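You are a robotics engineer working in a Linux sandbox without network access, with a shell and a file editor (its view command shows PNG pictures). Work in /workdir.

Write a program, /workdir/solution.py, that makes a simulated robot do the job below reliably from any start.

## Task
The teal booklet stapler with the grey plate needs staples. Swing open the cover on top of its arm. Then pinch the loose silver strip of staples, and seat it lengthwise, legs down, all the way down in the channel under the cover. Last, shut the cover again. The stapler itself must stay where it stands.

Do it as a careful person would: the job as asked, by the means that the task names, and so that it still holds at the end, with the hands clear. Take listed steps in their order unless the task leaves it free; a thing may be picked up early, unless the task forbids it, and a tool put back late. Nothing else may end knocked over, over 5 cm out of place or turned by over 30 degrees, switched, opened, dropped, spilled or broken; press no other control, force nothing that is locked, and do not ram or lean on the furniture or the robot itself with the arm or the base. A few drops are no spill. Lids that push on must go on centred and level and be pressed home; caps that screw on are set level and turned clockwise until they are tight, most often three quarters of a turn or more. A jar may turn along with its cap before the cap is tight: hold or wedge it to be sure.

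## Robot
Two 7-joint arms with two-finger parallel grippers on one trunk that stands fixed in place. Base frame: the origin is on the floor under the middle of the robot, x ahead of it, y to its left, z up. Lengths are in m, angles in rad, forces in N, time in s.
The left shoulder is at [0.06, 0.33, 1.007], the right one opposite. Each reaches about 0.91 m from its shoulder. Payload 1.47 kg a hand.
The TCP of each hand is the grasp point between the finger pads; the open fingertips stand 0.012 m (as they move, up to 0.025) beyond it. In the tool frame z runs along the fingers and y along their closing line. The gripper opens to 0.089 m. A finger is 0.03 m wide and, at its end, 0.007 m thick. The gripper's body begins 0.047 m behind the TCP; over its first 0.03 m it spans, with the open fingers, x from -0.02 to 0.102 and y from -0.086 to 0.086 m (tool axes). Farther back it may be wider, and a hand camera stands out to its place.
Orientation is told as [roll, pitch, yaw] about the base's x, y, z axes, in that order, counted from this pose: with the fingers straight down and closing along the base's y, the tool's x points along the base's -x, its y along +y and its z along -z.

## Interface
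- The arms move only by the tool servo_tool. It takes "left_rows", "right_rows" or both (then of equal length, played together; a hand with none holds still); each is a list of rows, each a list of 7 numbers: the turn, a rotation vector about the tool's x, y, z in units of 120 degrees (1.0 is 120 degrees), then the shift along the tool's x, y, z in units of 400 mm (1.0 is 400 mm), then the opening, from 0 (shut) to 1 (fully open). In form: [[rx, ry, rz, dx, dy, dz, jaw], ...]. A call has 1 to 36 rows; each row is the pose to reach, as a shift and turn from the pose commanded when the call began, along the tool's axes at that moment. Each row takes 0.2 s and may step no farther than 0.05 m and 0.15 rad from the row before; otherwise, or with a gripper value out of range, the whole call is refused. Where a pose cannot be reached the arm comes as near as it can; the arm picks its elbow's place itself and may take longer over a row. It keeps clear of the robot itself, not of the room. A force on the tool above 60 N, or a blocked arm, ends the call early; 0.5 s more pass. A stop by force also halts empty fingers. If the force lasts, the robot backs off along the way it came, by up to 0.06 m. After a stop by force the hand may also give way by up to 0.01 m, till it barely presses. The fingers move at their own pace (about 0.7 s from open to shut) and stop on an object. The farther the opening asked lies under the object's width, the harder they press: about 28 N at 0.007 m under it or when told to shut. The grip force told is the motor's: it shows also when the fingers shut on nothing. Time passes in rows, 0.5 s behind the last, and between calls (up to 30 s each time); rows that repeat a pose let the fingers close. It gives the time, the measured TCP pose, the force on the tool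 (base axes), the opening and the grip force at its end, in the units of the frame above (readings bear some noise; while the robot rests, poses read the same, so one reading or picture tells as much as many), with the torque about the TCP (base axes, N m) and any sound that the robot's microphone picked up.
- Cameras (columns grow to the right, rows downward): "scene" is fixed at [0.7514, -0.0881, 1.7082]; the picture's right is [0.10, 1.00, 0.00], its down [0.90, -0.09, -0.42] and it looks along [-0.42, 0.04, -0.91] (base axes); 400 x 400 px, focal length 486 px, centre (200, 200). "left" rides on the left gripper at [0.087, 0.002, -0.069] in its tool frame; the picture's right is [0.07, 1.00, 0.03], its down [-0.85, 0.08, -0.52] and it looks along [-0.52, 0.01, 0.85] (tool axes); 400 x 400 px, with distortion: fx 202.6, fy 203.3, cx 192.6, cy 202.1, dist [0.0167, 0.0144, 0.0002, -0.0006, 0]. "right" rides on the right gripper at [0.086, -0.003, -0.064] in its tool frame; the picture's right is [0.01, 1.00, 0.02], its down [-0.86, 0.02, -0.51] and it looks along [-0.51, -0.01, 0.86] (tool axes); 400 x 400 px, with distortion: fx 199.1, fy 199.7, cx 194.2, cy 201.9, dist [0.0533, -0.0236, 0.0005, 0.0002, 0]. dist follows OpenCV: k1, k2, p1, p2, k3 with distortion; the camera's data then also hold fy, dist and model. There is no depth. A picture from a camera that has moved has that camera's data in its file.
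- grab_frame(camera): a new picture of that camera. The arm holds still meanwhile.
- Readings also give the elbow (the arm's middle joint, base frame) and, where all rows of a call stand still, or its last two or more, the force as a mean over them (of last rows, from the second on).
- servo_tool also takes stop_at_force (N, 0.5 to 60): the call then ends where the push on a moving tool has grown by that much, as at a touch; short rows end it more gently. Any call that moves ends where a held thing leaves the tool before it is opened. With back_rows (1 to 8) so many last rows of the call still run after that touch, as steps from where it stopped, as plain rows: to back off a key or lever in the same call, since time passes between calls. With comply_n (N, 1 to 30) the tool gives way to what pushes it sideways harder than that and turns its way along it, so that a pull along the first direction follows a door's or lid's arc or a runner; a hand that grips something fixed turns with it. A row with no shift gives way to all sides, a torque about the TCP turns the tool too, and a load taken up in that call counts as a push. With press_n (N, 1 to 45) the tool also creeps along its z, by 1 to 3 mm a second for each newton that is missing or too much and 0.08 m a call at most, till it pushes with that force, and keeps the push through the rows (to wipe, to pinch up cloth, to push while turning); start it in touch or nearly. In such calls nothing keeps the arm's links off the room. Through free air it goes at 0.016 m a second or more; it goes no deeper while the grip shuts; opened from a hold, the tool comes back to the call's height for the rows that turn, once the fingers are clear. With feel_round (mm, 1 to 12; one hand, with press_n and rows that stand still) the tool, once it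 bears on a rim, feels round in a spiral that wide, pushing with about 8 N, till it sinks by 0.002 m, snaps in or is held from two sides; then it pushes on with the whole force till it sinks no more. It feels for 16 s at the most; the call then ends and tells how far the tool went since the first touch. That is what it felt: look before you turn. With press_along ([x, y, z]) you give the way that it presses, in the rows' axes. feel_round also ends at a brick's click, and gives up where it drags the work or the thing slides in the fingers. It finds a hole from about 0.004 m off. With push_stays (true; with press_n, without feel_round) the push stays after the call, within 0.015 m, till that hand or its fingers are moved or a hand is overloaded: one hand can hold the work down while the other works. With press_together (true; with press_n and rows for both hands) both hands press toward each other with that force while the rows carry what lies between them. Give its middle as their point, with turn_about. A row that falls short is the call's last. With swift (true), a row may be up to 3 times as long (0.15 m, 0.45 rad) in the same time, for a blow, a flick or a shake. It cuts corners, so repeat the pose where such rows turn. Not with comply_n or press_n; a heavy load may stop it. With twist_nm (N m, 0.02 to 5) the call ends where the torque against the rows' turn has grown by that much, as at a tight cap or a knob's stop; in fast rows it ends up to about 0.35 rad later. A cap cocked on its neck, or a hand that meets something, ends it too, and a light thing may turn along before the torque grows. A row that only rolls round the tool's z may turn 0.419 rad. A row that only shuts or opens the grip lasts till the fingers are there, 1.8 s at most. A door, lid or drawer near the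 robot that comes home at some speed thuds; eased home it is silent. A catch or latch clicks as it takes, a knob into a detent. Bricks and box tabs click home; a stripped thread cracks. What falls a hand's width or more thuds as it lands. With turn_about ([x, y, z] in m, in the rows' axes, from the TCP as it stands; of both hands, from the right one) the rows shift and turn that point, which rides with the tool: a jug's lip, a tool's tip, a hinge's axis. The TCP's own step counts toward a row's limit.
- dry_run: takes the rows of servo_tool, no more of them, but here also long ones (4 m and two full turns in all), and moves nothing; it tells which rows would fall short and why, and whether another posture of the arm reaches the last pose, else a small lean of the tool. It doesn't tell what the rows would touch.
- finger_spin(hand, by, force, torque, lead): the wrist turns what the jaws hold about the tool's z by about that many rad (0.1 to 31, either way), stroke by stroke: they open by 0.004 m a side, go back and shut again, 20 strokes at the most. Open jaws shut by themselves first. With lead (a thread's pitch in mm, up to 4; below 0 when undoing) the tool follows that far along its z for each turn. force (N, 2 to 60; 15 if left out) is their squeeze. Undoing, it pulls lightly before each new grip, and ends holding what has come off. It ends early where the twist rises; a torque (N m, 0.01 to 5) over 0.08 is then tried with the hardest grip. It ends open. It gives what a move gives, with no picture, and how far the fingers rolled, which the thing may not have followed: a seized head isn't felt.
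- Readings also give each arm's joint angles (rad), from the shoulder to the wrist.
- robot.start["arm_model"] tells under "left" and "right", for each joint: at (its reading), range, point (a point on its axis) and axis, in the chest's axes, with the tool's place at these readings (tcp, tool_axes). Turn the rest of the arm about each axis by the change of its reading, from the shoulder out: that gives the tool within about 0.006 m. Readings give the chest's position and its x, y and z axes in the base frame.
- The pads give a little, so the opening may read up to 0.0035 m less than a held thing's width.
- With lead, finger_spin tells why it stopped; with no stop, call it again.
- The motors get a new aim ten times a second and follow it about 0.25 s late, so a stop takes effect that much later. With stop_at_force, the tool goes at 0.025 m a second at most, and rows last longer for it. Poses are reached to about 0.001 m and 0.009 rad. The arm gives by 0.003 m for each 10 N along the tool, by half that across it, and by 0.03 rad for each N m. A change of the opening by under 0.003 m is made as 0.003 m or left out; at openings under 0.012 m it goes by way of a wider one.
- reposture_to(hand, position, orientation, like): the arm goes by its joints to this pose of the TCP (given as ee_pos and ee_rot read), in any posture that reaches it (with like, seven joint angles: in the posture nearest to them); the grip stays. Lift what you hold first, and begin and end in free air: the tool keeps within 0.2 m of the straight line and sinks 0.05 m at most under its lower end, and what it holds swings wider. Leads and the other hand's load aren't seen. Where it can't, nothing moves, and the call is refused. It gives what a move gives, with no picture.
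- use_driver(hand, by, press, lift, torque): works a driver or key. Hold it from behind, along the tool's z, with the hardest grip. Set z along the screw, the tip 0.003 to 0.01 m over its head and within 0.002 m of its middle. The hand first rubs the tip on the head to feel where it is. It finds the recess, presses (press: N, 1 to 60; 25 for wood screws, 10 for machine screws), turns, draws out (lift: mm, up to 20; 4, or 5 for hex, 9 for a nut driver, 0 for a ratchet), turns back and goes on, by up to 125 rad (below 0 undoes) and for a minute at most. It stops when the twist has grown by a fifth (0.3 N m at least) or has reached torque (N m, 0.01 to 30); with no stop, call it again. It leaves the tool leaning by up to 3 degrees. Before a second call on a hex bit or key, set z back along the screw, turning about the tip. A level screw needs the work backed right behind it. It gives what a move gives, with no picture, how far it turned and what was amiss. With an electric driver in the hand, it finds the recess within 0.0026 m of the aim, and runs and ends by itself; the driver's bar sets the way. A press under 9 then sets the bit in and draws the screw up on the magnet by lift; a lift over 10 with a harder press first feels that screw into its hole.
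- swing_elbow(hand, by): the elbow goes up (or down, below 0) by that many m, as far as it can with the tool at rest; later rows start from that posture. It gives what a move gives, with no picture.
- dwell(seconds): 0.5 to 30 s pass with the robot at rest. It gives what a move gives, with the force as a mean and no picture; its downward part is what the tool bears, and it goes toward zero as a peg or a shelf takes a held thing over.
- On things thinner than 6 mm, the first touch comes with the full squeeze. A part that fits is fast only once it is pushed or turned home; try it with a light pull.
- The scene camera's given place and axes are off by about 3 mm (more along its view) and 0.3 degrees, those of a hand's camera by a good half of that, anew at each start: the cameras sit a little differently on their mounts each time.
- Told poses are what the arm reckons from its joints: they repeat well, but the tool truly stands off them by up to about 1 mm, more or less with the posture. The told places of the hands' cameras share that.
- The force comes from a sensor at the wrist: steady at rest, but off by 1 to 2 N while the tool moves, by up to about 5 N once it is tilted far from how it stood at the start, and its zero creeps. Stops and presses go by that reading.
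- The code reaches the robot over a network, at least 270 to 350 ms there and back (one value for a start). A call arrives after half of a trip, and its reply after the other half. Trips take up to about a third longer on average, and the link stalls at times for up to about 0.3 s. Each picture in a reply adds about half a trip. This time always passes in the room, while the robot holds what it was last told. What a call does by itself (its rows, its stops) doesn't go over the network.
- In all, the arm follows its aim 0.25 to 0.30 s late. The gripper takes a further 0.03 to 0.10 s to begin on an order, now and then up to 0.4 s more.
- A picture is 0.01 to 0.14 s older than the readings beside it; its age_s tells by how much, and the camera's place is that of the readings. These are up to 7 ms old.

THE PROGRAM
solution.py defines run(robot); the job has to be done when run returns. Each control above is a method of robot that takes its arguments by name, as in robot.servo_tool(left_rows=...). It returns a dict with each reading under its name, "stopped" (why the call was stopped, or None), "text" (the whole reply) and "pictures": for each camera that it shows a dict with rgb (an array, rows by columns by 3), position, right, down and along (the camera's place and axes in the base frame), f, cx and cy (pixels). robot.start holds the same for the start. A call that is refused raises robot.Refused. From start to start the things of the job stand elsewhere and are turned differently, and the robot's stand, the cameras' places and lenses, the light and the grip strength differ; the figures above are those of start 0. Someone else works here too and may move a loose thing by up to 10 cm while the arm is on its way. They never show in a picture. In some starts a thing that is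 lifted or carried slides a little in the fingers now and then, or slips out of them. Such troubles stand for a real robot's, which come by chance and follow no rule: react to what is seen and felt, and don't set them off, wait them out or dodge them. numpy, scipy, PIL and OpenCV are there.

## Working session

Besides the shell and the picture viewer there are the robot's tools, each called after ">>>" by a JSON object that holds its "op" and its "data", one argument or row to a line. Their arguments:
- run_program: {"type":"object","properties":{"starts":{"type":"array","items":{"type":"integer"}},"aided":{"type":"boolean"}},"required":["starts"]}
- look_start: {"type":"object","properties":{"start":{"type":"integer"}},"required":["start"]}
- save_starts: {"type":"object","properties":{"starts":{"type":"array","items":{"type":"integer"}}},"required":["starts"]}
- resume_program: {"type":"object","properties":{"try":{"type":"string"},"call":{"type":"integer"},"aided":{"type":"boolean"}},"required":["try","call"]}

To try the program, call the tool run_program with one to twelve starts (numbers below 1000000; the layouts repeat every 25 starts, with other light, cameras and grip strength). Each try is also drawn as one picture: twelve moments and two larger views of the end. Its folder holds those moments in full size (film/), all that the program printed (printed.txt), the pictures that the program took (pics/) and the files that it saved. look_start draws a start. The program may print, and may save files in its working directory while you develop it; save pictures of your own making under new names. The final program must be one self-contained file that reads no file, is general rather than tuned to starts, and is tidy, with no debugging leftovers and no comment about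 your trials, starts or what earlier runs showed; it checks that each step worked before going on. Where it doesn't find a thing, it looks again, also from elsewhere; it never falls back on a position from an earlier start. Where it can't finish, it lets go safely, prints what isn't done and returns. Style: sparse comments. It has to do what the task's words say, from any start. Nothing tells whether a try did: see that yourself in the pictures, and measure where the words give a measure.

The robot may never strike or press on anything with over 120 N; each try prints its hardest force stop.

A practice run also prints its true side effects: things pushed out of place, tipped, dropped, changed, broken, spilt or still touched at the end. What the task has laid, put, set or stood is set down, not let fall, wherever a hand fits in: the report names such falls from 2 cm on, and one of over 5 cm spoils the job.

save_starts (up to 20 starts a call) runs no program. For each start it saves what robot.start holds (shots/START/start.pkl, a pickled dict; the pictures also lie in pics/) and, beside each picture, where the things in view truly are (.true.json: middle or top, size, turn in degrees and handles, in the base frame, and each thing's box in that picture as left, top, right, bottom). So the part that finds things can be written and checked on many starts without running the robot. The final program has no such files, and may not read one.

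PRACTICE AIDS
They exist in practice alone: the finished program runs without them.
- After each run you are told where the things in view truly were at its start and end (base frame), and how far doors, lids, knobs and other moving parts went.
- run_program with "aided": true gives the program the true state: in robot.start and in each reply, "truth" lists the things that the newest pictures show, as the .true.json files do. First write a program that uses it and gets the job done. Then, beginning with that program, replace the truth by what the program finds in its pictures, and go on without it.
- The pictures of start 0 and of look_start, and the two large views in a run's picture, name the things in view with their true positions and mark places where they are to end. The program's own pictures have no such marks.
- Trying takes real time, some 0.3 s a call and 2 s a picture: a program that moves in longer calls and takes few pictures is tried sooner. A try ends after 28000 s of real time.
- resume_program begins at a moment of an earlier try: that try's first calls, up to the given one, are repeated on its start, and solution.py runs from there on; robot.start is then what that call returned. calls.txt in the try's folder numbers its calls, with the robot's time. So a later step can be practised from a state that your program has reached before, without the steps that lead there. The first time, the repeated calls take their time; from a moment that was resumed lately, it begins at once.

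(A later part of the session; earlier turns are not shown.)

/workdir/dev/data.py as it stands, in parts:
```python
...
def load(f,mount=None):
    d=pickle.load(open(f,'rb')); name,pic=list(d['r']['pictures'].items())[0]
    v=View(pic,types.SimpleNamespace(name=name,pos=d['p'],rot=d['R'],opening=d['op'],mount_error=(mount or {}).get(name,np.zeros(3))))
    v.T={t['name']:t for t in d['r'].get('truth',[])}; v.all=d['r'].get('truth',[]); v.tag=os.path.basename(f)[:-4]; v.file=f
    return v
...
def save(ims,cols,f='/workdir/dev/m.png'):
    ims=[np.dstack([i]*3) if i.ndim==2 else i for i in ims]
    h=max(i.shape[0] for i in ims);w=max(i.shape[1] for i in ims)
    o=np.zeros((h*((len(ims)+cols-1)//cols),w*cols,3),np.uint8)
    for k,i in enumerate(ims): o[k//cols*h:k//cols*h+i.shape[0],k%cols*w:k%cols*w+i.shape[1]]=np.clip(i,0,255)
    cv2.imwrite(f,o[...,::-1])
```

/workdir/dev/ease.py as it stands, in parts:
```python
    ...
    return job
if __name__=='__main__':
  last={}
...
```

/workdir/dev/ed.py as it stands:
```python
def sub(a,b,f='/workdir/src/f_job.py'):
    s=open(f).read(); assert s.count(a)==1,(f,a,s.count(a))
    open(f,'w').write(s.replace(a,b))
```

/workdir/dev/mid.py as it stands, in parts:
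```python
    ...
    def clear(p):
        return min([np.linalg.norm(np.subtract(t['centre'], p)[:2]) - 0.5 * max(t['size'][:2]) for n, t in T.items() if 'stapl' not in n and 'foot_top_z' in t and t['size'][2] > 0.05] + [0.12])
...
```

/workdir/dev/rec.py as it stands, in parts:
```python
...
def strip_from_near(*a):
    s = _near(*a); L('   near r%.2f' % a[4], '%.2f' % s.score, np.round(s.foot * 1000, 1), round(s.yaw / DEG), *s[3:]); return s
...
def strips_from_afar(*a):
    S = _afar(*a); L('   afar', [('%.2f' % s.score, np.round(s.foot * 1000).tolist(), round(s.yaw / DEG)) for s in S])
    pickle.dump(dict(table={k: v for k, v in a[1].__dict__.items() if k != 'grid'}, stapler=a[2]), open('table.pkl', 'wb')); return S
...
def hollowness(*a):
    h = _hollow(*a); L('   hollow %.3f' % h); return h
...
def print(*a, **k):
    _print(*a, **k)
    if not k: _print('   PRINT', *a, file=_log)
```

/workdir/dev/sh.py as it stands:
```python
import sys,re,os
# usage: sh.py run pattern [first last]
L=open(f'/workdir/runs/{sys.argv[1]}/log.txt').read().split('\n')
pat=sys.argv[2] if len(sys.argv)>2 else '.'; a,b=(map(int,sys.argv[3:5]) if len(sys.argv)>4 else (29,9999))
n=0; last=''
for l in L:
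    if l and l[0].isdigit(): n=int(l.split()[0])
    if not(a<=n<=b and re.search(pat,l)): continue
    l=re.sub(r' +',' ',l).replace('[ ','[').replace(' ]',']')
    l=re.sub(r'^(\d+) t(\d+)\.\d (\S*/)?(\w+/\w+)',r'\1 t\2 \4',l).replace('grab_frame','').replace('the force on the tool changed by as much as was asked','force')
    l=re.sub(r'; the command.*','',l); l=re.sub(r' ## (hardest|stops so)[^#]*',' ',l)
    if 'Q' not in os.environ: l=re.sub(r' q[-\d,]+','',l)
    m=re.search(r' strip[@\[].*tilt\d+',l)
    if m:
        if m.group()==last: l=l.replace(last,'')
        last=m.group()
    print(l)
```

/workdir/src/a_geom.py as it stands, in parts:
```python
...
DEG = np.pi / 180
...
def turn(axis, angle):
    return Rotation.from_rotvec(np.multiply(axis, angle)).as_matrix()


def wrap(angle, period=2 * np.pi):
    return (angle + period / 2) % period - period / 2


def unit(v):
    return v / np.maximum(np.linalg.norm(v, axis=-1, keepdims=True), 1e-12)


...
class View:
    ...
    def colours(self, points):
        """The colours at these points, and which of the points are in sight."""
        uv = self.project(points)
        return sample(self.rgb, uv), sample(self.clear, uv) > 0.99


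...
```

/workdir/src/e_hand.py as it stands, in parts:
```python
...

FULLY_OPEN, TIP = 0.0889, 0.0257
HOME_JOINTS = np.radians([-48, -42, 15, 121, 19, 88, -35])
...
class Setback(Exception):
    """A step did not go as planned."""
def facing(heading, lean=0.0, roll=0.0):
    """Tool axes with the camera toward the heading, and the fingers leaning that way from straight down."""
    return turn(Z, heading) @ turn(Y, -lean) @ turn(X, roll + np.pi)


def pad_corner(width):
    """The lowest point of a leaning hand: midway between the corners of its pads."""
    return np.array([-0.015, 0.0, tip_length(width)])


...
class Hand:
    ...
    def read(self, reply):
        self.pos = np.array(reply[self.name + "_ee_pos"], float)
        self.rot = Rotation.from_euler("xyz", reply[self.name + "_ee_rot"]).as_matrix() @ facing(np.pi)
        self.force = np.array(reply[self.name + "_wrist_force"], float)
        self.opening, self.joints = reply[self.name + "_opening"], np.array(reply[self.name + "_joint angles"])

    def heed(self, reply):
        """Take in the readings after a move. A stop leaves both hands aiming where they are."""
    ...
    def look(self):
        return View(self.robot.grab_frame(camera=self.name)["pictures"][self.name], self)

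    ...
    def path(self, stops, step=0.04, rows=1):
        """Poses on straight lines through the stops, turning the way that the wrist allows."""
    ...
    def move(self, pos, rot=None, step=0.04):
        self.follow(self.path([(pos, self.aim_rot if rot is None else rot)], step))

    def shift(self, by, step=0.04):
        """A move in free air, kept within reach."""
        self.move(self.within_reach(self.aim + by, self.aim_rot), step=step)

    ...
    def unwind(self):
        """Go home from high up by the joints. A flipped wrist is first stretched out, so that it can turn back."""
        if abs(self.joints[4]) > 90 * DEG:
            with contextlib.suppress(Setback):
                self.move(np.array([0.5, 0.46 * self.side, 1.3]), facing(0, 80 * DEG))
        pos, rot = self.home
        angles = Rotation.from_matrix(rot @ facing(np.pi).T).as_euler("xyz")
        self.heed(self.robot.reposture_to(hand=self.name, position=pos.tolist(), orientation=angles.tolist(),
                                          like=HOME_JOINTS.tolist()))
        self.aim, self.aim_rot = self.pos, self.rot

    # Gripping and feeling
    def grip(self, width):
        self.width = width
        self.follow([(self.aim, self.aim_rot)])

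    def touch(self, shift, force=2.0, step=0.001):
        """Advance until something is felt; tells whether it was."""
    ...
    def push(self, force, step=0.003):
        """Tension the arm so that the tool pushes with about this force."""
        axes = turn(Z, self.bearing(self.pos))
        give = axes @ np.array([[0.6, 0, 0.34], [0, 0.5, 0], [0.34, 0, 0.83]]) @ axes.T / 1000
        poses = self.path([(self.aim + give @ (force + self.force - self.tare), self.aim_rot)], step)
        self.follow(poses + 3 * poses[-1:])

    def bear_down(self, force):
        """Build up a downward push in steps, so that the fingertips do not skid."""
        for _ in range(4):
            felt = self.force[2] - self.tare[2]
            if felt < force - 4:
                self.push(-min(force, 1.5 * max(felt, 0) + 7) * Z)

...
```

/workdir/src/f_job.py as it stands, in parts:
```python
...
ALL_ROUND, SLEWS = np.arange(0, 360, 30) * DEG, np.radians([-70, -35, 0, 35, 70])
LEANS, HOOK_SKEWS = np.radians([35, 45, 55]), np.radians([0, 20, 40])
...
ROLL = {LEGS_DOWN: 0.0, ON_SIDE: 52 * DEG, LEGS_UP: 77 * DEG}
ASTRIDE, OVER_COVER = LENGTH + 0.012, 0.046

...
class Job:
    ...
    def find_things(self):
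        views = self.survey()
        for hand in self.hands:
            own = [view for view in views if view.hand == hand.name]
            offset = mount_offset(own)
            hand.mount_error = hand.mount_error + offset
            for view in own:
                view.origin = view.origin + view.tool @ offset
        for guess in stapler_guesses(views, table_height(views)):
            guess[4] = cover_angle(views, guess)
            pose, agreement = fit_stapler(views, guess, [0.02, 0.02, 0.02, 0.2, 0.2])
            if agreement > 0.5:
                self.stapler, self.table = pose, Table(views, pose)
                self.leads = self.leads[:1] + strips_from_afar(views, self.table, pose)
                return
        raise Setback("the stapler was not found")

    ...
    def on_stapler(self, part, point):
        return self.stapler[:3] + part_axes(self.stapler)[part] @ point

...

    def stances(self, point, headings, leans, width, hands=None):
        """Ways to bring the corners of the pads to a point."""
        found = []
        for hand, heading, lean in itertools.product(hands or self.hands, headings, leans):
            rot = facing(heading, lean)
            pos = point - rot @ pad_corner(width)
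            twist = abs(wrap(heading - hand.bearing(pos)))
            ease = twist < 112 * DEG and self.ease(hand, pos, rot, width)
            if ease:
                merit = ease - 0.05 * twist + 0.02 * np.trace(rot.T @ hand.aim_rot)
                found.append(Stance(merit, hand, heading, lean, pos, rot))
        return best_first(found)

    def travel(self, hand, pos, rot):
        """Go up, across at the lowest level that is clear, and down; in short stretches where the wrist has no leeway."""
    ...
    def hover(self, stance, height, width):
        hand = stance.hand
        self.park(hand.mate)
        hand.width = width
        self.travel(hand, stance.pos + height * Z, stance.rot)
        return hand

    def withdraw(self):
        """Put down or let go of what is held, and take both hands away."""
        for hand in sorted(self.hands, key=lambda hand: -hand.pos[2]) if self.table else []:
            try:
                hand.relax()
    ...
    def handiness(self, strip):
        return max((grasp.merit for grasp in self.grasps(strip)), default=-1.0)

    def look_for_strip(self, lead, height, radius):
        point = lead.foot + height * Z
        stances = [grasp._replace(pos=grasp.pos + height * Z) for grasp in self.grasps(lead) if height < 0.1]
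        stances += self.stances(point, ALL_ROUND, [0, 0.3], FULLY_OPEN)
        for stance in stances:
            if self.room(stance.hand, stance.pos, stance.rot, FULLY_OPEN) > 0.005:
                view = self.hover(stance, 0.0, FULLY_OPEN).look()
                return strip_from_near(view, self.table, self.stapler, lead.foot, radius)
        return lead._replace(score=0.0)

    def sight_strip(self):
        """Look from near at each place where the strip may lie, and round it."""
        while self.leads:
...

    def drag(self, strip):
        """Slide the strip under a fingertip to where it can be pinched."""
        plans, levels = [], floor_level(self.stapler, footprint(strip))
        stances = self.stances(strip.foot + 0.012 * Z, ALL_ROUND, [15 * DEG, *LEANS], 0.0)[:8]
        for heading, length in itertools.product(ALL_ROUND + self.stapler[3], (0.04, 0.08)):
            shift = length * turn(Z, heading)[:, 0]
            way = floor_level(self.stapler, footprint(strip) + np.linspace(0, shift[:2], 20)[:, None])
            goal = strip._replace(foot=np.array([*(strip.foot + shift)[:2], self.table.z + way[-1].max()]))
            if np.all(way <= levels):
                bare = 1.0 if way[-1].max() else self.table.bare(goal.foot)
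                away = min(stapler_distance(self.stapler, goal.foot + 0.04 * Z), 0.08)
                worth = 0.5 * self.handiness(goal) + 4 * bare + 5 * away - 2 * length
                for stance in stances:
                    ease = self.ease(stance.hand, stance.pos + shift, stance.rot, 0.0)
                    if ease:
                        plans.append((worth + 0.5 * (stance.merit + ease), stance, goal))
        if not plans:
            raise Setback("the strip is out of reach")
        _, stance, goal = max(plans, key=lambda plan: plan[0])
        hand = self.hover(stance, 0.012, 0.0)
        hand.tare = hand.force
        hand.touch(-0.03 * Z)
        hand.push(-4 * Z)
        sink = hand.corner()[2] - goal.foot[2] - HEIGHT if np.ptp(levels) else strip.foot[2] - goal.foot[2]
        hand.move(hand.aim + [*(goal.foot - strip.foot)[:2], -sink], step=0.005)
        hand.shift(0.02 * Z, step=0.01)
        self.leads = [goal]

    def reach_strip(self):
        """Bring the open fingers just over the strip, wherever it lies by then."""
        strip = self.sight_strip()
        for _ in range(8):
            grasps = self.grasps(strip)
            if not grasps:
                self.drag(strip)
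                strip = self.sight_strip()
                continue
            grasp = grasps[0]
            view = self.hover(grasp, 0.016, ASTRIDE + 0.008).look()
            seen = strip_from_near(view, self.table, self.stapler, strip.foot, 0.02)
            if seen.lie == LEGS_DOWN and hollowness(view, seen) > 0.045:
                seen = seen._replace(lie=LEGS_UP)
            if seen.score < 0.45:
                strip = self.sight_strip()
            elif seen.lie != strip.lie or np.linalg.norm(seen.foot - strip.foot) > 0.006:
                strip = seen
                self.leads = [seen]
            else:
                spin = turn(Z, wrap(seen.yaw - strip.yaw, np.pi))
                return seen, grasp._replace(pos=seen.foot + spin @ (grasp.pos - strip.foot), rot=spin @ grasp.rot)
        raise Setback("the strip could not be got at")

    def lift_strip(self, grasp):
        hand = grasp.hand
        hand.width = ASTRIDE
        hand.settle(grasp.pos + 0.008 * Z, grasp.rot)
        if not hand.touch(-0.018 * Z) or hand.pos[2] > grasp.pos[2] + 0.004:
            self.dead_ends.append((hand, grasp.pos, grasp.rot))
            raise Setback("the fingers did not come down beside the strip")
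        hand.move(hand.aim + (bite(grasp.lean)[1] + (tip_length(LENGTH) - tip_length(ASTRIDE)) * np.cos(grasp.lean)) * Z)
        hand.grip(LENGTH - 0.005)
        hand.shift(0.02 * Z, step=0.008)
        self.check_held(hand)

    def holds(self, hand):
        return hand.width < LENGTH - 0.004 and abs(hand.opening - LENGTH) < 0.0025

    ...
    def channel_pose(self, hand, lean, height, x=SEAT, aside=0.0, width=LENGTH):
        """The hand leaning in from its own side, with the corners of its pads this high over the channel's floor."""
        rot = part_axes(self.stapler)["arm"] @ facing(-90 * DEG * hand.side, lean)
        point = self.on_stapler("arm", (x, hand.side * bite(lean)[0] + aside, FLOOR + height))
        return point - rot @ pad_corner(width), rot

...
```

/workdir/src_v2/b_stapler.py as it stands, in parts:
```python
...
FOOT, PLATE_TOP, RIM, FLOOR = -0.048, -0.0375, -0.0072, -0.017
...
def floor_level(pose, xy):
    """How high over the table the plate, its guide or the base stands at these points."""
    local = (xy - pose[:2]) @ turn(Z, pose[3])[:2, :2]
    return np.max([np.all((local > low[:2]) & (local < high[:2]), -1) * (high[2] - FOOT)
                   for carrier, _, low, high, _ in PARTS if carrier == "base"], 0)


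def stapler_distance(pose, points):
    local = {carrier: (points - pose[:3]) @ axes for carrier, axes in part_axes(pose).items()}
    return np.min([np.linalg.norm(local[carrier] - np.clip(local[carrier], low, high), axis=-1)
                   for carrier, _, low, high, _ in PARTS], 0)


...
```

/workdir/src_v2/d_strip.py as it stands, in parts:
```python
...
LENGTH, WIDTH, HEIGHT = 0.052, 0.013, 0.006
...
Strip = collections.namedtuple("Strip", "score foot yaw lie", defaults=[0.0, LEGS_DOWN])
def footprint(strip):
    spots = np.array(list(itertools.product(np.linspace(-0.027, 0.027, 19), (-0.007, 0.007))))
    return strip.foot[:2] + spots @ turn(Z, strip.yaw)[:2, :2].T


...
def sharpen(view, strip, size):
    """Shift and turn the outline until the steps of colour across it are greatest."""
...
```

View /workdir/dev/m.png

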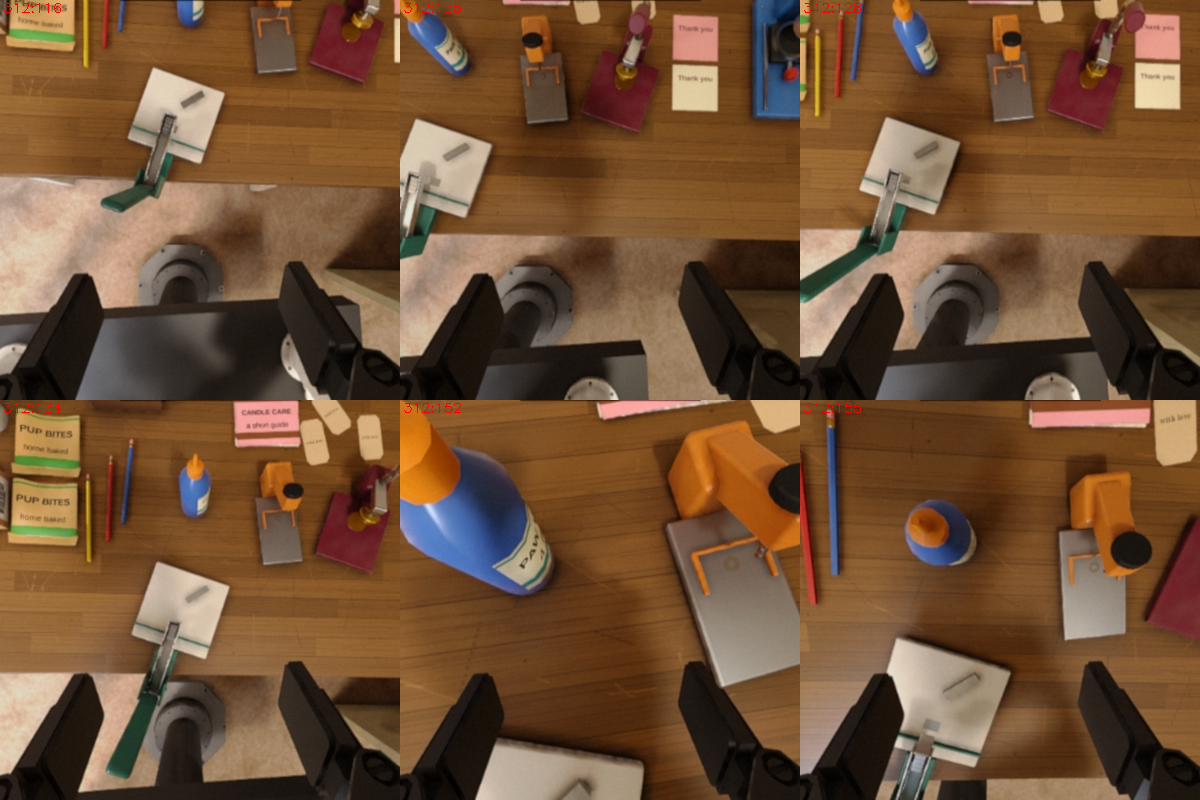

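```bash
cd /workdir; rm -rf src_v2; cp -r src src_v2; cd dev && python - <<'E'
from ed import sub
import re
f='/workdir/src/e_hand.py'
sub('''        """Tension the arm so that the tool pushes with about this force."""
''','''        """Tension the arm so that the tool pushes with about this force, or as hard as the arm allows."""
''',f)
sub('''        poses = self.path([(self.aim + give @ (force + self.force - self.tare), self.aim_rot)], step)
''','''        lag = self.aim - self.pos + give @ (force + self.force - self.tare)
        poses = self.path([(self.pos + unit(lag) * min(np.linalg.norm(lag), MOST_LAG), self.aim_rot)], step)
''',f)
sub('''            if felt < force - 4:
''','''            if felt < force - 4 and np.linalg.norm(self.aim - self.pos) < MOST_LAG - 0.002:
''',f)
sub("FULLY_OPEN, TIP = 0.0889, 0.0257","FULLY_OPEN, TIP, MOST_LAG = 0.0889, 0.0257, 0.033",f)
sub('''        pos, rot = self.home
        angles = Rotation.from_matrix(rot @ facing(np.pi).T).as_euler("xyz")
        self.heed(self.robot.reposture_to(hand=self.name, position=pos.tolist(), orientation=angles.tolist(),
                                          like=HOME_JOINTS.tolist()))
        self.aim, self.aim_rot = self.pos, self.rot
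''','''        self.reposture(*self.home, HOME_JOINTS)

    def turn_shoulder_over(self):
        """Take the same shape of the arm with the first and third joints half a turn away from their ends."""
        with contextlib.suppress(self.robot.Refused):
            self.reposture(self.aim, self.aim_rot, np.r_[wrap(self.joints[:3] * [1, -1, 1] + [np.pi, 0, np.pi]), self.joints[3:]])

    def reposture(self, pos, rot, joints):
        angles = Rotation.from_matrix(rot @ facing(np.pi).T).as_euler("xyz")
        self.heed(self.robot.reposture_to(hand=self.name, position=pos.tolist(), orientation=angles.tolist(),
                                          like=joints.tolist()))
        self.aim, self.aim_rot = self.pos, self.rot
''',f)
sub('''        self.travel(hand, stance.pos + height * Z, stance.rot)
        return hand
''','''        self.travel(hand, stance.pos + height * Z, stance.rot)
        if abs(hand.joints[2]) > 100 * DEG and not self.holds(hand):
            self.travel(hand, np.array([*stance.pos[:2], self.table.z + 0.34]), stance.rot)
            hand.turn_shoulder_over()
            self.travel(hand, stance.pos + height * Z, stance.rot)
        return hand
''')
sub('''                self.leads = self.leads[:1] + strips_from_afar(views, self.table, pose)
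''','''                self.leads = self.leads[:1] + strips_from_afar(views, self.table, pose)
                self.leads += [Strip(0.0, self.on_stapler("base", (0.14, y, FOOT))) for y in (-0.04, 0.04)]
''')
sub('''                view = self.hover(stance, 0.0, FULLY_OPEN).look()
                return strip_from_near(view, self.table, self.stapler, lead.foot, radius)
''','''                view = self.hover(stance, 0.0, FULLY_OPEN).look()
                strip = strip_from_near(view, self.table, self.stapler, lead.foot, radius)
                if strip.score < 0.55:
                    self.shun(stance)
                return strip
''')
sub('''            if seen.score < 0.45:
''','''            if seen.score < 0.45:
                self.shun(grasp)
''')
sub('''            self.dead_ends.append((hand, grasp.pos, grasp.rot))
''','''            self.shun(grasp)
''')
sub('''    def stances(self, point,''','''    def shun(self, stance):
        self.dead_ends.append((stance.hand, stance.pos, stance.rot))

    def stances(self, point,''')
s=open('/workdir/src/f_job.py').read()
a=s.index("    def drag(self, strip):"); b=s.index("    def reach_strip")
s=s[:a]+'''    def slides(self, strip):
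        """Ways to slide the strip, never uphill: held by its sides, or else pushed by the shut fingertips."""
        outline, along = footprint(strip), turn(Z, strip.yaw)[:, 0]
        pinches = [(stance, ABREAST, 1.5 - 20 * abs(x)) for x in (0.0, -0.016, 0.016) for stance in
                   self.stances(strip.foot + x * along + 0.006 * Z, strip.yaw + ALL_ROUND[::6], [0.3, *LEANS], ABREAST)]
        for heading, length in itertools.product(ALL_ROUND + self.stapler[3], (0.04, 0.08, 0.12)):
            way = turn(Z, heading)[:, 0]
            levels = floor_level(self.stapler, outline + np.linspace(0, length * way[:2], 30)[:, None])
            if np.any(levels > levels[0]):
                continue
            goal = strip._replace(foot=np.array([*(strip.foot + length * way)[:2], self.table.z + levels[-1].max()]))
            bare = 0.7 if levels[-1].max() else self.table.bare(goal.foot)
            away = min(stapler_distance(self.stapler, goal.foot + 0.04 * Z), 0.08)
            worth = 0.5 * self.handiness(goal) + 4 * bare + 5 * away - 2 * length
            behind = strip.foot - way * (np.ptp(outline @ way[:2]) / 2 + 0.012) + 0.004 * Z
            pushes = [(stance, 0.0, 0.0) for aside in heading + ALL_ROUND[3::6] for stance in
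                      self.stances(behind - 0.015 * turn(Z, aside)[:, 0], [aside], [0.0], 0.0)]
            for stance, width, bonus in pinches + pushes:
                ease = min(self.ease(stance.hand, stance.pos + share * length * way, stance.rot, width)
                           for share in (0.3, 0.6, 1.0))
                if ease:
                    yield worth + bonus + 0.5 * (stance.merit + ease), stance, width, goal

    def slide_out(self, strip):
        """Bring the strip to where it can be pinched by its ends."""
        plans = list(self.slides(strip))
        if not plans:
            self.dead_ends.clear()
            raise Setback("the strip is out of reach")
        _, stance, width, goal = max(plans, key=lambda plan: plan[0])
        hand = self.hover(stance, 0.018, width)
        hand.touch(-0.03 * Z)
        hand.move(hand.aim + 0.0015 * Z)
        hand.grip(0.0)
        hand.shift((goal.foot - strip.foot) * [1, 1, 0], step=0.005)
        hand.touch(-0.022 * Z)
        hand.grip(width)
        hand.shift(0.025 * Z, step=0.01)
        self.shun(stance)
        self.leads = [goal]

'''+s[b:]
s=s.replace("self.drag(strip)","self.slide_out(strip)").replace("ASTRIDE, OVER_COVER = LENGTH + 0.012, 0.046","ASTRIDE, ABREAST, OVER_COVER = LENGTH + 0.012, WIDTH + 0.012, 0.046")
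open('/workdir/src/f_job.py','w').write(s)
E
cat > /workdir/dev/x21.py <<'E'
# emulated slip over the stapler, then views with truth, then normal recovery
_lay = Job.lay_in
_done = []
def lay_in(self, g):
    h = g.hand
    if not _done:
        _done.append(1)
        rng = np.random.default_rng(int(abs(self.stapler[0]) * 1e7))
        x, y, dyaw = rng.uniform(0.07, 0.2), h.side * rng.uniform(0.035, 0.09), rng.uniform(-0.2, 0.7) * h.side
        pos, rot = self.channel_pose(h, g.lean, 0.026)
        rot = turn(Z, dyaw) @ rot
        self.travel(h, self.on_stapler('base', (x, y, 0.03)) - rot @ pad_corner(LENGTH), rot)
        h.grip(ASTRIDE); h.grip(LENGTH - 0.005); print('drop at %.0f %.0f %.0f' % (1000 * x, 1000 * y, dyaw / DEG))
    _lay(self, g)
Job.lay_in = lay_in
E
cd /workdir; ./build.sh dev/rec.py dev/x21.py
```

```text
(no output)
```

>>> {"op": "run_program", "data": {
  "starts": [307,311,312,2,3,14,16,21,23,24],
  "aided": true
}}

```text
start 307: the program ran to its end; ended at 678 s after 388 calls; force stops 0; side effects: none; picture: runs/101_start307/film.png
truly, at the start (base frame, m): stapler cover middle [0.58, -0.116, 0.854], turned to -0.0 degrees (shut 0.0, open 100.0); strip of staples middle [0.805, -0.081, 0.793], turned 126.0 degrees; stapler magazine top [0.589, -0.115, 0.838], turned 93.0 degrees; can of dog food middle [0.627, 0.166, 0.844], turned -99.0 degrees; stapler arm middle [0.589, -0.115, 0.837], turned to -0.0 degrees (shut 0.0, open 11.0); booklet stapler middle [0.62, -0.114, 0.821], turned 93.0 degrees
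truly, at the end (base frame, m): stapler cover middle [0.584, -0.117, 0.858], turned to 2.6 degrees (shut 0.0, open 100.0); stapler magazine top [0.594, -0.116, 0.838], turned 94.0 degrees
truly, parts that move: stapler cover turns from 0 (shut) to 100 (open) degrees: -0 at the start, -0 to 98.2 on the way, 2.6 at the end; stapler arm turns from 0 (shut) to 11 (open) degrees: -0 at the start, -0 to 11 on the way, -0 at the end; postal scale tare button slides from 0 (shut) to 2 (open) mm: -0 at the start, -0 to -0 on the way, -0 at the end; embosser lever turns from 0 (shut) to 20 (open) degrees: -0 at the start, -0 to -0 on the way, -0 at the end; tag punch lever turns from 0 (shut) to 22 (open) degrees: -0 at the start, -0 to -0 on the way, -0 at the end; bag sealer time dial turns from -90 (shut) to 90 (open) degrees: -90 at the start, -90 to -90 on the way, -90 at the end
drop at 153 -77 -37
The strip slipped from the fingers.
Could not seat the strip: the arm does not reach.
Could not shut the cover: the cover did not latch.
Could not shut the cover: the cover did not latch.
Could not shut the cover: the cover did not latch.
Not done: shut the cover.

start 311: the program ran to its end; ended at 399 s after 224 calls; force stops 0; side effects: none; picture: runs/101_start311/film.png
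truly, at the start (base frame, m): stapler cover middle [0.58, -0.014, 0.864], turned to -0.0 degrees (shut 0.0, open 100.0); strip of staples middle [0.526, 0.299, 0.803], turned -11.0 degrees; stapler magazine top [0.589, -0.011, 0.848], turned 110.0 degrees; stapler arm middle [0.589, -0.011, 0.847], turned to -0.0 degrees (shut 0.0, open 11.0)
truly, at the end (base frame, m): stapler cover middle [0.58, -0.014, 0.864], turned to -0.0 degrees (shut 0.0, open 100.0); strip of staples middle [78.031, 26.486, -99.997], turned -160.0 degrees; stapler magazine top [0.589, -0.01, 0.848], turned 110.0 degrees
truly, parts that move: stapler cover turns from 0 (shut) to 100 (open) degrees: -0 at the start, -0 to 96.6 on the way, -0 at the end; stapler arm turns from 0 (shut) to 11 (open) degrees: -0 at the start, -0 to -0 on the way, -0 at the end; postal scale tare button slides from 0 (shut) to 2 (open) mm: -0 at the start, -0 to -0 on the way, -0 at the end; tag punch lever turns from 0 (shut) to 22 (open) degrees: -0 at the start, -0 to -0 on the way, -0 at the end; embosser lever turns from 0 (shut) to 20 (open) degrees: -0 at the start, -0 to -0 on the way, -0 at the end
drop at 128 66 -7
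The strip slipped from the fingers.
The stapler is loaded and shut.

start 312: the program ran to its end; ended at 447 s after 241 calls; force stops 0; side effects: none; picture: runs/101_start312/film.png
truly, at the start (base frame, m): stapler cover middle [0.519, -0.014, 0.88], turned to 11.3 degrees (shut 0.0, open 100.0); strip of staples middle [0.728, -0.127, 0.804], turned -99.0 degrees; stapler magazine top [0.533, -0.019, 0.848], turned 69.0 degrees; stapler arm middle [0.533, -0.019, 0.848], turned to -0.0 degrees (shut 0.0, open 11.0)
truly, at the end (base frame, m): stapler cover middle [0.524, -0.015, 0.865], turned to -0.0 degrees (shut 0.0, open 100.0); strip of staples middle [81.322, 13.264, -99.996], turned 159.0 degrees; stapler magazine top [0.533, -0.019, 0.848], turned 69.0 degrees
truly, parts that move: stapler cover turns from 0 (shut) to 100 (open) degrees: 11.3 at the start, -0 to 95 on the way, -0 at the end; stapler arm turns from 0 (shut) to 11 (open) degrees: -0 at the start, -0 to -0 on the way, -0 at the end; embosser lever turns from 0 (shut) to 20 (open) degrees: -0 at the start, -0 to -0 on the way, -0 at the end; tag punch lever turns from 0 (shut) to 22 (open) degrees: -0 at the start, -0 to -0 on the way, -0 at the end; postal scale tare button slides from 0 (shut) to 2 (open) mm: -0 at the start, -0 to -0 on the way, -0 at the end
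drop at 135 -69 -31
The strip slipped from the fingers.
The stapler is loaded and shut.

start 2: the program ran to its end; ended at 480 s after 277 calls; force stops 0; side effects: none; picture: runs/101_start2/film.png
truly, at the start (base frame, m): stapler cover middle [0.574, -0.035, 0.883], turned to 17.4 degrees (shut 0.0, open 100.0); strip of staples middle [0.562, 0.23, 0.8], turned -40.0 degrees; stapler magazine top [0.592, -0.032, 0.844], turned 98.0 degrees; stapler arm middle [0.592, -0.032, 0.843], turned to -0.0 degrees (shut 0.0, open 11.0); bottle of craft paint middle [0.64, -0.235, 0.847], turned -174.0 degrees
truly, at the end (base frame, m): stapler cover middle [0.579, -0.034, 0.861], turned to -0.0 degrees (shut 0.0, open 100.0); strip of staples middle [78.102, 26.246, -100.0], turned -172.0 degrees; stapler magazine top [0.589, -0.033, 0.844], turned 98.0 degrees; blank mug middle [0.63, 0.416, 0.844], turned 1.0 degrees
truly, parts that move: stapler cover turns from 0 (shut) to 100 (open) degrees: 17.4 at the start, -0 to 99.9 on the way, -0 at the end; stapler arm turns from 0 (shut) to 11 (open) degrees: -0 at the start, -0 to 6.9 on the way, -0 at the end; postal scale tare button slides from 0 (shut) to 2 (open) mm: -0 at the start, -0 to -0 on the way, -0 at the end; tag punch lever turns from 0 (shut) to 22 (open) degrees: -0 at the start, -0 to -0 on the way, -0 at the end; embosser lever turns from 0 (shut) to 20 (open) degrees: -0 at the start, -0 to -0 on the way, -0 at the end
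drop at 116 82 25
The strip slipped from the fingers.
The stapler is loaded and shut.

start 3: the program ran to its end; ended at 621 s after 382 calls; force stops 0; side effects: none; picture: runs/101_start3/film.png
truly, at the start (base frame, m): stapler cover middle [0.502, 0.011, 0.869], turned to -0.0 degrees (shut 0.0, open 100.0); strip of staples middle [0.465, 0.22, 0.808], turned 164.0 degrees; stapler magazine top [0.511, 0.012, 0.852], turned 93.0 degrees; stapler arm middle [0.511, 0.012, 0.851], turned to -0.0 degrees (shut 0.0, open 11.0); tumbler middle [0.555, -0.251, 0.851], turned 178.0 degrees
truly, at the end (base frame, m): stapler cover middle [0.399, 0.006, 0.927], turned to 97.6 degrees (shut 0.0, open 100.0); strip of staples middle [0.447, 0.05, 0.808], turned 18.0 degrees; stapler magazine top [0.511, 0.012, 0.852], turned 93.0 degrees; tumbler middle [0.555, -0.251, 0.851], turned 178.0 degrees
truly, parts that move: stapler cover turns from 0 (shut) to 100 (open) degrees: -0 at the start, -0 to 97.6 on the way, 97.6 at the end; stapler arm turns from 0 (shut) to 11 (open) degrees: -0 at the start, -0 to -0 on the way, -0 at the end; embosser lever turns from 0 (shut) to 20 (open) degrees: -0 at the start, -0 to -0 on the way, -0 at the end; tag punch lever turns from 0 (shut) to 22 (open) degrees: -0 at the start, -0 to -0 on the way, -0 at the end; postal scale tare button slides from 0 (shut) to 2 (open) mm: -0 at the start, -0 to -0 on the way, -0 at the end
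drop at 96 60 -8
The strip slipped from the fingers.
Could not seat the strip: the strip is out of reach.
Could not seat the strip: the strip is out of reach.
Could not seat the strip: the strip is out of reach.
Could not seat the strip: the strip is out of reach.
Could not seat the strip: the strip is out of reach.
Could not seat the strip: the strip is out of reach.
Not done: seat the strip, shut the cover.

start 14: the program ran to its end; ended at 489 s after 286 calls; force stops 0; side effects: none; picture: runs/101_start14/film.png
truly, at the start (base frame, m): stapler cover middle [0.601, 0.011, 0.873], turned to 7.0 degrees (shut 0.0, open 100.0); strip of staples middle [0.663, 0.183, 0.802], turned 8.0 degrees; stapler magazine top [0.613, 0.012, 0.847], turned 93.0 degrees; book middle [0.543, 0.391, 0.914], turned -86.0 degrees; bottle of craft paint middle [0.572, -0.195, 0.846], turned 79.0 degrees
truly, at the end (base frame, m): stapler cover middle [0.603, 0.012, 0.864], turned to -0.0 degrees (shut 0.0, open 100.0); strip of staples middle [78.737, 24.212, -99.998], turned -177.0 degrees; stapler magazine top [0.613, 0.013, 0.847], turned 93.0 degrees; book middle [0.543, 0.391, 0.914], turned -86.0 degrees
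truly, parts that move: stapler cover turns from 0 (shut) to 100 (open) degrees: 7 at the start, -0 to 96 on the way, -0 at the end; stapler arm turns from 0 (shut) to 11 (open) degrees: -0 at the start, -0 to -0 on the way, -0 at the end; tag punch lever turns from 0 (shut) to 22 (open) degrees: -0 at the start, -0 to -0 on the way, -0 at the end; postal scale tare button slides from 0 (shut) to 2 (open) mm: -0 at the start, -0 to -0 on the way, -0 at the end; embosser lever turns from 0 (shut) to 20 (open) degrees: -0 at the start, -0 to -0 on the way, -0 at the end
drop at 157 40 -4
The strip slipped from the fingers.
Could not seat the strip: the strip was not found.
The stapler is loaded and shut.

start 16: the program ran to its end; ended at 1224 s after 648 calls; force stops 0; side effects: none; picture: runs/101_start16/film.png
truly, at the start (base frame, m): stapler cover middle [0.523, -0.02, 0.878], turned to 11.4 degrees (shut 0.0, open 100.0); strip of staples middle [0.602, 0.312, 0.802], turned 157.0 degrees; stapler magazine top [0.537, -0.019, 0.846], turned 93.0 degrees; stapler arm middle [0.537, -0.019, 0.846], turned to -0.0 degrees (shut 0.0, open 11.0); booklet stapler middle [0.568, -0.018, 0.83], turned 93.0 degrees
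truly, at the end (base frame, m): stapler cover middle [0.528, -0.02, 0.863], turned to -0.0 degrees (shut 0.0, open 100.0); strip of staples middle [79.56, 21.284, -99.998], turned 3.0 degrees; stapler magazine top [0.537, -0.019, 0.846], turned 93.0 degrees
truly, parts that move: stapler cover turns from 0 (shut) to 100 (open) degrees: 11.4 at the start, -0 to 98.2 on the way, -0 at the end; stapler arm turns from 0 (shut) to 11 (open) degrees: -0 at the start, -0 to -0 on the way, -0 at the end; embosser lever turns from 0 (shut) to 20 (open) degrees: -0 at the start, -0 to -0 on the way, -0 at the end; postal scale tare button slides from 0 (shut) to 2 (open) mm: -0 at the start, -0 to -0 on the way, -0 at the end; tag punch lever turns from 0 (shut) to 22 (open) degrees: -0 at the start, -0 to -0 on the way, -0 at the end; bag sealer time dial turns from -90 (shut) to 90 (open) degrees: -90 at the start, -90 to -90 on the way, -90 at the end; bag sealer arm turns from 0 (shut) to 20 (open) degrees: -0 at the start, -0 to -0 on the way, -0 at the end
drop at 161 48 13
The strip slipped from the fingers.
Could not seat the strip: the strip was not found.
Could not seat the strip: the strip was not found.
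Could not seat the strip: the strip was not found.
Could not seat the strip: the strip was not found.
The stapler is loaded and shut.

start 21: the program ran to its end; ended at 335 s after 180 calls; force stops 0; side effects: none; picture: runs/101_start21/film.png
truly, at the start (base frame, m): stapler cover middle [0.537, -0.201, 0.876], turned to 8.4 degrees (shut 0.0, open 100.0); strip of staples middle [0.706, 0.11, 0.804], turned 176.0 degrees; stapler magazine top [0.55, -0.2, 0.849], turned 97.0 degrees; stapler arm middle [0.55, -0.2, 0.848], turned to -0.0 degrees (shut 0.0, open 11.0); bottle of craft paint middle [0.481, -0.416, 0.85], turned -106.0 degrees; booklet stapler middle [0.581, -0.196, 0.832], turned 97.0 degrees
truly, at the end (base frame, m): stapler cover middle [0.537, -0.2, 0.865], turned to -0.0 degrees (shut 0.0, open 100.0); strip of staples middle [0.558, -0.197, 0.854], turned -174.0 degrees; stapler magazine top [0.547, -0.199, 0.849], turned 97.0 degrees; bottle of craft paint middle [0.481, -0.416, 0.85], turned -106.0 degrees; mug middle [0.59, 0.302, 0.849], turned 0.0 degrees; stapler arm middle [0.547, -0.199, 0.848], turned to -0.0 degrees (shut 0.0, open 11.0)
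truly, parts that move: stapler cover turns from 0 (shut) to 100 (open) degrees: 8.4 at the start, -0 to 97.4 on the way, -0 at the end; stapler arm turns from 0 (shut) to 11 (open) degrees: -0 at the start, -0 to 5.7 on the way, -0 at the end; embosser lever turns from 0 (shut) to 20 (open) degrees: -0 at the start, -0 to -0 on the way, -0 at the end; postal scale tare button slides from 0 (shut) to 2 (open) mm: -0 at the start, -0 to -0 on the way, -0 at the end; tag punch lever turns from 0 (shut) to 22 (open) degrees: -0 at the start, -0 to -0 on the way, -0 at the end; sharpener shavings drawer slides from 0 (shut) to 70 (open) mm: 0 at the start, 0 to 0 on the way, 0 at the end
drop at 158 79 35
The strip slipped from the fingers.
The stapler is loaded and shut.

start 23: the program ran to its end; ended at 1064 s after 569 calls; force stops 0; side effects: none; picture: runs/101_start23/film.png
truly, at the start (base frame, m): stapler cover middle [0.531, -0.117, 0.857], turned to -0.0 degrees (shut 0.0, open 100.0); strip of staples middle [0.529, 0.092, 0.796], turned 71.0 degrees; stapler magazine top [0.541, -0.118, 0.84], turned 81.0 degrees; stapler arm middle [0.541, -0.118, 0.84], turned to -0.0 degrees (shut 0.0, open 11.0); booklet stapler middle [0.572, -0.123, 0.824], turned 81.0 degrees; book middle [0.65, 0.315, 0.903], turned -49.0 degrees
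truly, at the end (base frame, m): stapler cover middle [0.429, -0.1, 0.915], turned to 98.0 degrees (shut 0.0, open 100.0); strip of staples middle [0.576, -0.163, 0.812], turned 154.0 degrees; stapler magazine top [0.541, -0.118, 0.84], turned 81.0 degrees; book middle [0.65, 0.315, 0.903], turned -49.0 degrees
truly, parts that move: stapler cover turns from 0 (shut) to 100 (open) degrees: -0 at the start, -0 to 98 on the way, 98 at the end; stapler arm turns from 0 (shut) to 11 (open) degrees: -0 at the start, -0 to -0 on the way, -0 at the end; embosser lever turns from 0 (shut) to 20 (open) degrees: -0 at the start, -0 to -0 on the way, -0 at the end; postal scale tare button slides from 0 (shut) to 2 (open) mm: -0 at the start, -0 to -0 on the way, -0 at the end; tag punch lever turns from 0 (shut) to 22 (open) degrees: -0 at the start, -0 to -0 on the way, -0 at the end
drop at 126 -48 -13
The strip slipped from the fingers.
Could not seat the strip: the strip is out of reach.
Could not seat the strip: the strip was not found.
Could not seat the strip: the strip was not found.
Could not seat the strip: the strip was not found.
Could not seat the strip: the strip was not found.
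Could not seat the strip: the strip was not found.
Not done: seat the strip, shut the cover.

start 24: the program ran to its end; ended at 679 s after 399 calls; force stops 0; side effects: none; picture: runs/101_start24/film.png
truly, at the start (base frame, m): stapler cover middle [0.594, -0.101, 0.874], turned to 13.4 degrees (shut 0.0, open 100.0); strip of staples middle [0.674, 0.276, 0.795], turned 81.0 degrees; stapler magazine top [0.61, -0.102, 0.839], turned 90.0 degrees; stapler arm middle [0.61, -0.102, 0.839], turned to -0.0 degrees (shut 0.0, open 11.0)
truly, at the end (base frame, m): stapler cover middle [0.6, -0.1, 0.856], turned to -0.0 degrees (shut 0.0, open 100.0); strip of staples middle [79.976, 19.782, -100.005], turned 0.0 degrees; stapler magazine top [0.61, -0.1, 0.839], turned 90.0 degrees
truly, parts that move: stapler cover turns from 0 (shut) to 100 (open) degrees: 13.4 at the start, -0 to 96.1 on the way, -0 at the end; stapler arm turns from 0 (shut) to 11 (open) degrees: -0 at the start, -0 to -0 on the way, -0 at the end; postal scale tare button slides from 0 (shut) to 2 (open) mm: -0 at the start, -0 to -0 on the way, -0 at the end; tag punch lever turns from 0 (shut) to 22 (open) degrees: -0 at the start, -0 to -0 on the way, -0 at the end; embosser lever turns from 0 (shut) to 20 (open) degrees: -0 at the start, -0 to -0 on the way, -0 at the end; bag sealer time dial turns from -90 (shut) to 90 (open) degrees: -90 at the start, -90 to -90 on the way, -90 at the end
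The strip slipped from the fingers.
The strip slipped from the fingers.
The strip slipped from the fingers.
The stapler is loaded and shut.
```

```bash
cd /workdir; python dev/sh.py 101_start307 'pull_catch|pry|PRINT' 55 140 | grep -v "dry_run\|travel" | cut -c1-130; python dev/sh.py 101_start307 'shut_cover.*(push|touch)|proud|short' 140 300 | cut -c1-200 | head -24;  python dev/sh.py 101_start21 'near|hollow|grip|PRINT|over_floor|grasp' 95 300 | cut -c1-170
```

```text
56 t87 pull_catch/push r5 p[630.9 -112.7 877.] f[-3.2 -1.5 -2.8] op0.0321 cov0 strip[805 -81 793] yaw126 tilt0
57 t89 pull_catch/push r4 p[630.9 -112.7 877.1] f[0.7 0. -6.6] op0.0321 cov0
58 t91 pull_catch/push r4 p[630.9 -112.7 877.2] f[-0.6 -0.1 -5.9] op0.0321 cov0
59 t93 pull_catch/push r5 p[630.8 -112.6 877.4] f[-0.2 -2.1 -11.] op0.0321 cov0
60 t94 pull_catch/push r4 p[630.6 -112.5 877.5] f[3.6 -0.4 -13.3] op0.0321 cov0
61 t96 pull_catch/push r5 p[630.6 -112.5 877.6] f[0.3 -0.6 -14.9] op0.0321 cov0
62 t98 pull_catch/push r4 p[630.4 -112.8 877.8] f[2.6 0.7 -18.5] op0.0321 cov0
63 t100 pull_catch/push r4 p[630.4 -112.8 877.9] f[1. -1.9 -20.4] op0.0321 cov0
64 t101 pull_catch/push r4 p[630.1 -113.1 878.4] f[3.9 0.4 -24.6] op0.0321 cov0
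65 t103 pull_catch/push r4 p[629.9 -113. 879.] f[4. 0.8 -28.3] op0.0321 cov0
66 t104 pull_catch/push r4 p[629.8 -112.3 879.8] f[3.2 0.3 -28.9] op0.0321 cov0
67 t107 pull_catch/push r5 p[632.7 -107.4 906.9] f[-5.5 -2.9 -0.3] op0.0321 cov11
 PRINT drop at 153 -77 -37
 PRINT The strip slipped from the fingers.
156 t275 lay_in/travel dry_run cov98 strip[662 -227 866] yaw96 tilt4 ## right hand would fall short: row 9, 10 (row 9: joint 7 at its end (1 is at the shoulder); short by 0.009 m and 0.122 rad; anothe
163 t288 park/travel dry_run cov98 strip[607 -253 793] yaw137 tilt0 ## right hand would fall short: row 5, 6, 7, 8, 9, 10 (row 5: joint 7 at its end (1 is at the shoulder); short by 0.017 m and 0.0 ra
164 t291 withdraw/park r18 p[605.7 -256.7 980.9] f[-0.7 -0.3 0.9] op0.0720 cov98 ## right hand out of reach, approached as far as the arm can: row 8 (row 8: joint 7 at its end (1 is at the shoulder); 
239 t413 feel_cover/touch r18 p[642.1 -111.9 908.] f[-0.7 0.1 2.1] op0.0000 cov3 strip[79468 21705 -100007] yaw-176 tilt11 ## stopped in row 6 (right hand): force
 proud 6.8
240 t415 shut_cover/push r6 p[641.6 -112. 907.5] f[1.4 0.5 8.1] op0.0000 cov2
241 t417 shut_cover/push r5 p[641.7 -112.1 907.1] f[0. 0.2 12.5] op0.0000 cov2
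242 t419 shut_cover/push r5 p[642. -112. 906.] f[0.8 0.9 15.4] op0.0000 cov2 arm0
243 t421 shut_cover/push r5 p[641.9 -112.3 903.9] f[2.6 0.9 18.2] op0.0000 cov2 arm1
244 t422 shut_cover/push r5 p[642.5 -112.1 901.3] f[3.2 0.5 20.4] op0.0000 cov2 arm2
245 t425 shut_cover/push r6 p[642.7 -112.2 897.3] f[3.2 0.1 23.7] op0.0000 cov2 arm4
246 t427 shut_cover/push r6 p[642.4 -112.2 893.3] f[3.2 0.6 26.9] op0.0000 cov2 arm6
247 t429 shut_cover/push r6 p[643.1 -112.5 889.7] f[4. 1.3 29.9] op0.0000 cov2 arm7
248 t431 shut_cover/push r6 p[642.7 -112.8 885.6] f[4.3 1.8 33.2] op0.0000 cov2 arm9
249 t433 shut_cover/push r5 p[643.4 -112.9 882.6] f[3.6 0.4 35.3] op0.0000 cov2 arm10
250 t434 shut_cover/push r4 p[644. -112.7 880.4] f[2.5 1.1 36.9] op0.0000 cov2 arm11 ## heard: thud
251 t436 shut_cover/push r4 p[644.1 -112.7 880.2] f[-0.1 0.4 40.2] op0.0000 cov2 arm11
252 t438 shut_cover/push r4 p[644.1 -112.7 880.2] f[-0.2 0.4 40.1] op0.0000 cov2 arm11
253 t439 shut_cover/push r4 p[644. -112.8 880.2] f[1.8 1.1 40.1] op0.0000 cov2 arm11
255 t449 feel_cover/touch r18 p[642.3 -112.3 908.] f[-0.4 0.7 2.5] op0.0000 cov3 ## stopped in row 6 (right hand): force
 proud 6.8
97 t161 lay_in/grip l1 p[607.8 -115.3 906.5] f[0.3 -0.1 -0.1] op0.0637 cov97 strip[579 -82 804] yaw170 tilt180
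98 t162 lay_in/grip l1 p[607.8 -115.3 906.4] f[0.1 -0.1 -0.1] op0.0468 cov97
 PRINT drop at 158 79 35
 PRINT The strip slipped from the fingers.
 over_floor 0.2
 over_floor 0.2
 near r0.13 0.84 [578.9 -81.8 801.3] 169 legs down
 near r0.02 0.73 [580. -82.1 801.3] 170 legs down
 hollow 0.044
 grasp left merit 3.35 heading -101 lean 45 chan 1.01
139 t252 lift_strip/grip l1 p[581. -78. 829.5] f[-0.1 0. -0.1] op0.0520 cov97
 over_floor 0.3
146 t266 lay_in/grip l1 p[557.7 -192.7 879.] f[0.2 -0.2 -0.3] op0.0640 cov97 strip@[98 2 -14] yaw-174 tilt169
 PRINT The stapler is loaded and shut.
```

```bash
cd /workdir; python - <<'E'
import glob,re
up=[];dn=[];un=[]
for d in sorted(glob.glob('runs/*')):
    try: L=open(d+'/log.txt').read().split('\n')
    except: continue
    t=None;n=0
    for l in L:
        m=re.search(r'tilt(\d+)',l)
        if m: t=int(m[1])
        if l[:1].isdigit(): n=l.split()[0]
        if l.startswith('   hollow'):
            (un if t is None else up if t>120 else dn).append((float(l.split()[1]),d[5:]+':'+n))
print('up',sorted(up)); print('down',len(dn),sorted(dn)[-10:]); print('unknown',sorted(un)[-5:])
E
ls dev; cd dev; ls ../runs/101_start21/*.pkl | tail -6
```

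```text
up [(0.044, '101_start21:135'), (0.108, '092_start9:165'), (0.111, '101_start2:178'), (0.123, '092_start9:171'), (0.133, '092_start9:192'), (0.149, '092_start19:125'), (0.151, '092_start9:143'), (0.154, '092_start9:162'), (0.16, '092_start19:106'), (0.17, '092_start9:189'), (0.171, '092_start9:146'), (0.19, '092_start19:144'), (0.193, '092_start9:168'), (0.24, '092_start19:141'), (0.246, '092_start19:122'), (0.255, '092_start19:103'), (0.315, '101_start2:185'), (0.467, '101_start24:237'), (0.553, '101_start24:234')]
down 78 [(0.124, '092_start9:247'), (0.129, '092_start9:220'), (0.132, '092_start9:214'), (0.133, '092_start9:226'), (0.134, '092_start9:208'), (0.142, '092_start9:238'), (0.155, '096_start47:122'), (0.159, '092_start9:244'), (0.221, '096_start47:127'), (0.374, '101_start2:135')]
unknown [(0.01, '099_start321:92'), (0.023, '099_start318:105'), (0.036, '099_start304:133'), (0.04, '099_start300:113'), (0.046, '099_start300:84')]
all_left.png
all_right.png
all_scene.png
base.py
cal.py
crop.py
data.py
ease.py
ease2.py
ease3.py
ed.py
ex1.py
ex10.py
ex11.py
ex12.py
ex13.py
ex14.py
ex15.py
ex16.py
ex17.py
ex18.py
ex19.py
ex2.py
ex20.py
ex21.py
ex22.py
ex23.py
ex24.py
ex25.py
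ex26.py
ex27.py
ex28.py
ex29.py
ex3.py
ex4.py
ex5.py
ex6.py
ex7.py
ex8.py
ex9.py
fk.py
forces.py
geo.py
head.py
lay.py
layouts.png
m.png
mid.py
mont.py
mounts.pkl
pk.py
plan.py
post.py
post2.py
rec.py
res.py
res2.py
sh.py
show.py
sum.py
summ.py
summ2.py
t1.py
t2.py
t3.py
t4.py
t5.py
t6.py
t7.py
t8.py
x1.py
x10.py
x11.py
x12.py
x13.py
x14.py
x15.py
x16.py
x17.py
x18.py
x19.py
x2.py
x20.py
x21.py
x3.py
x4.py
x5.py
x6.py
x7.py
x8.py
x9.py
../runs/101_start21/v083.pkl
../runs/101_start21/v086.pkl
../runs/101_start21/v101.pkl
../runs/101_start21/v122.pkl
../runs/101_start21/v135.pkl
../runs/101_start21/v143.pkl
```

```bash
cd /workdir/dev; cat > h1.py <<'E'
from data import *
import re
items=[]
for d in sorted(glob.glob('/workdir/runs/*')):
    if int(d.split('/')[-1][:3])<86: continue
    try: L=open(d+'/log.txt').read().split('\n')
    except: continue
    n=0;t=None
    for l in L:
        if l[:1].isdigit(): n=int(l.split()[0])
        m=re.search(r'tilt(\d+)',l)
        if m: t=int(m[1])
        m=re.match(r'   near r(\S+) (\S+) \[([^\]]*)\] (\S+) legs down',l)
        if m and float(m[2])>0.45:
            f=d+'/v%03d.pkl'%n; D=pickle.load(open(f,'rb')); name=list(D['r']['pictures'])[0]
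            v=load(f,{name:D.get('mount',np.zeros(3))}); T=v.T.get('strip of staples')
            s=sharpen(v,Strip(1,np.array(m[3].split(),float)/1000,float(m[4])*DEG),(WIDTH,HEIGHT))
            items.append(dict(f=f,r=float(m[1]),s=tuple(s),t=T['tilt'] if T else None,stale=t,h=hollowness(v,s),mount={name:D.get('mount',np.zeros(3))}))
pickle.dump(items,open('hollow.pkl','wb')); print(len(items), sum(i['t'] is not None for i in items))
E
python h1.py; cat > h2.py <<'E'
from data import *
items=pickle.load(open('hollow.pkl','rb'))
def tile(i):
    v=load(i['f'],i['mount']); s=Strip(*i['s'])
    g=np.stack(np.meshgrid(np.arange(-0.033,0.033,0.00028),np.arange(-0.014,0.014,0.00028)),-1)
    R=turn(Z,s.yaw)[:,:2]
    if R[:,1]@(v.origin-s.foot)<0: R=-R
    im=v.colours(s.foot+HEIGHT*Z+g@R.T)[0].copy()
    cv2.putText(im,'%s:%s t%s h%.2f'%(i['f'].split('/')[-2].replace('_start','_'),i['f'][-7:-4],i['t'] if i['t'] is not None else '?%s'%i['stale'],i['h']),(2,10),0,0.38,(0,255,255),1); return im
if __name__=='__main__':
    sel=sorted([i for i in items if i['r']==float(sys.argv[1])],key=lambda i:-i['h'])[:48]
    save([tile(i) for i in sel],6)
E
python h2.py 0.02
```

```text
238 172
```

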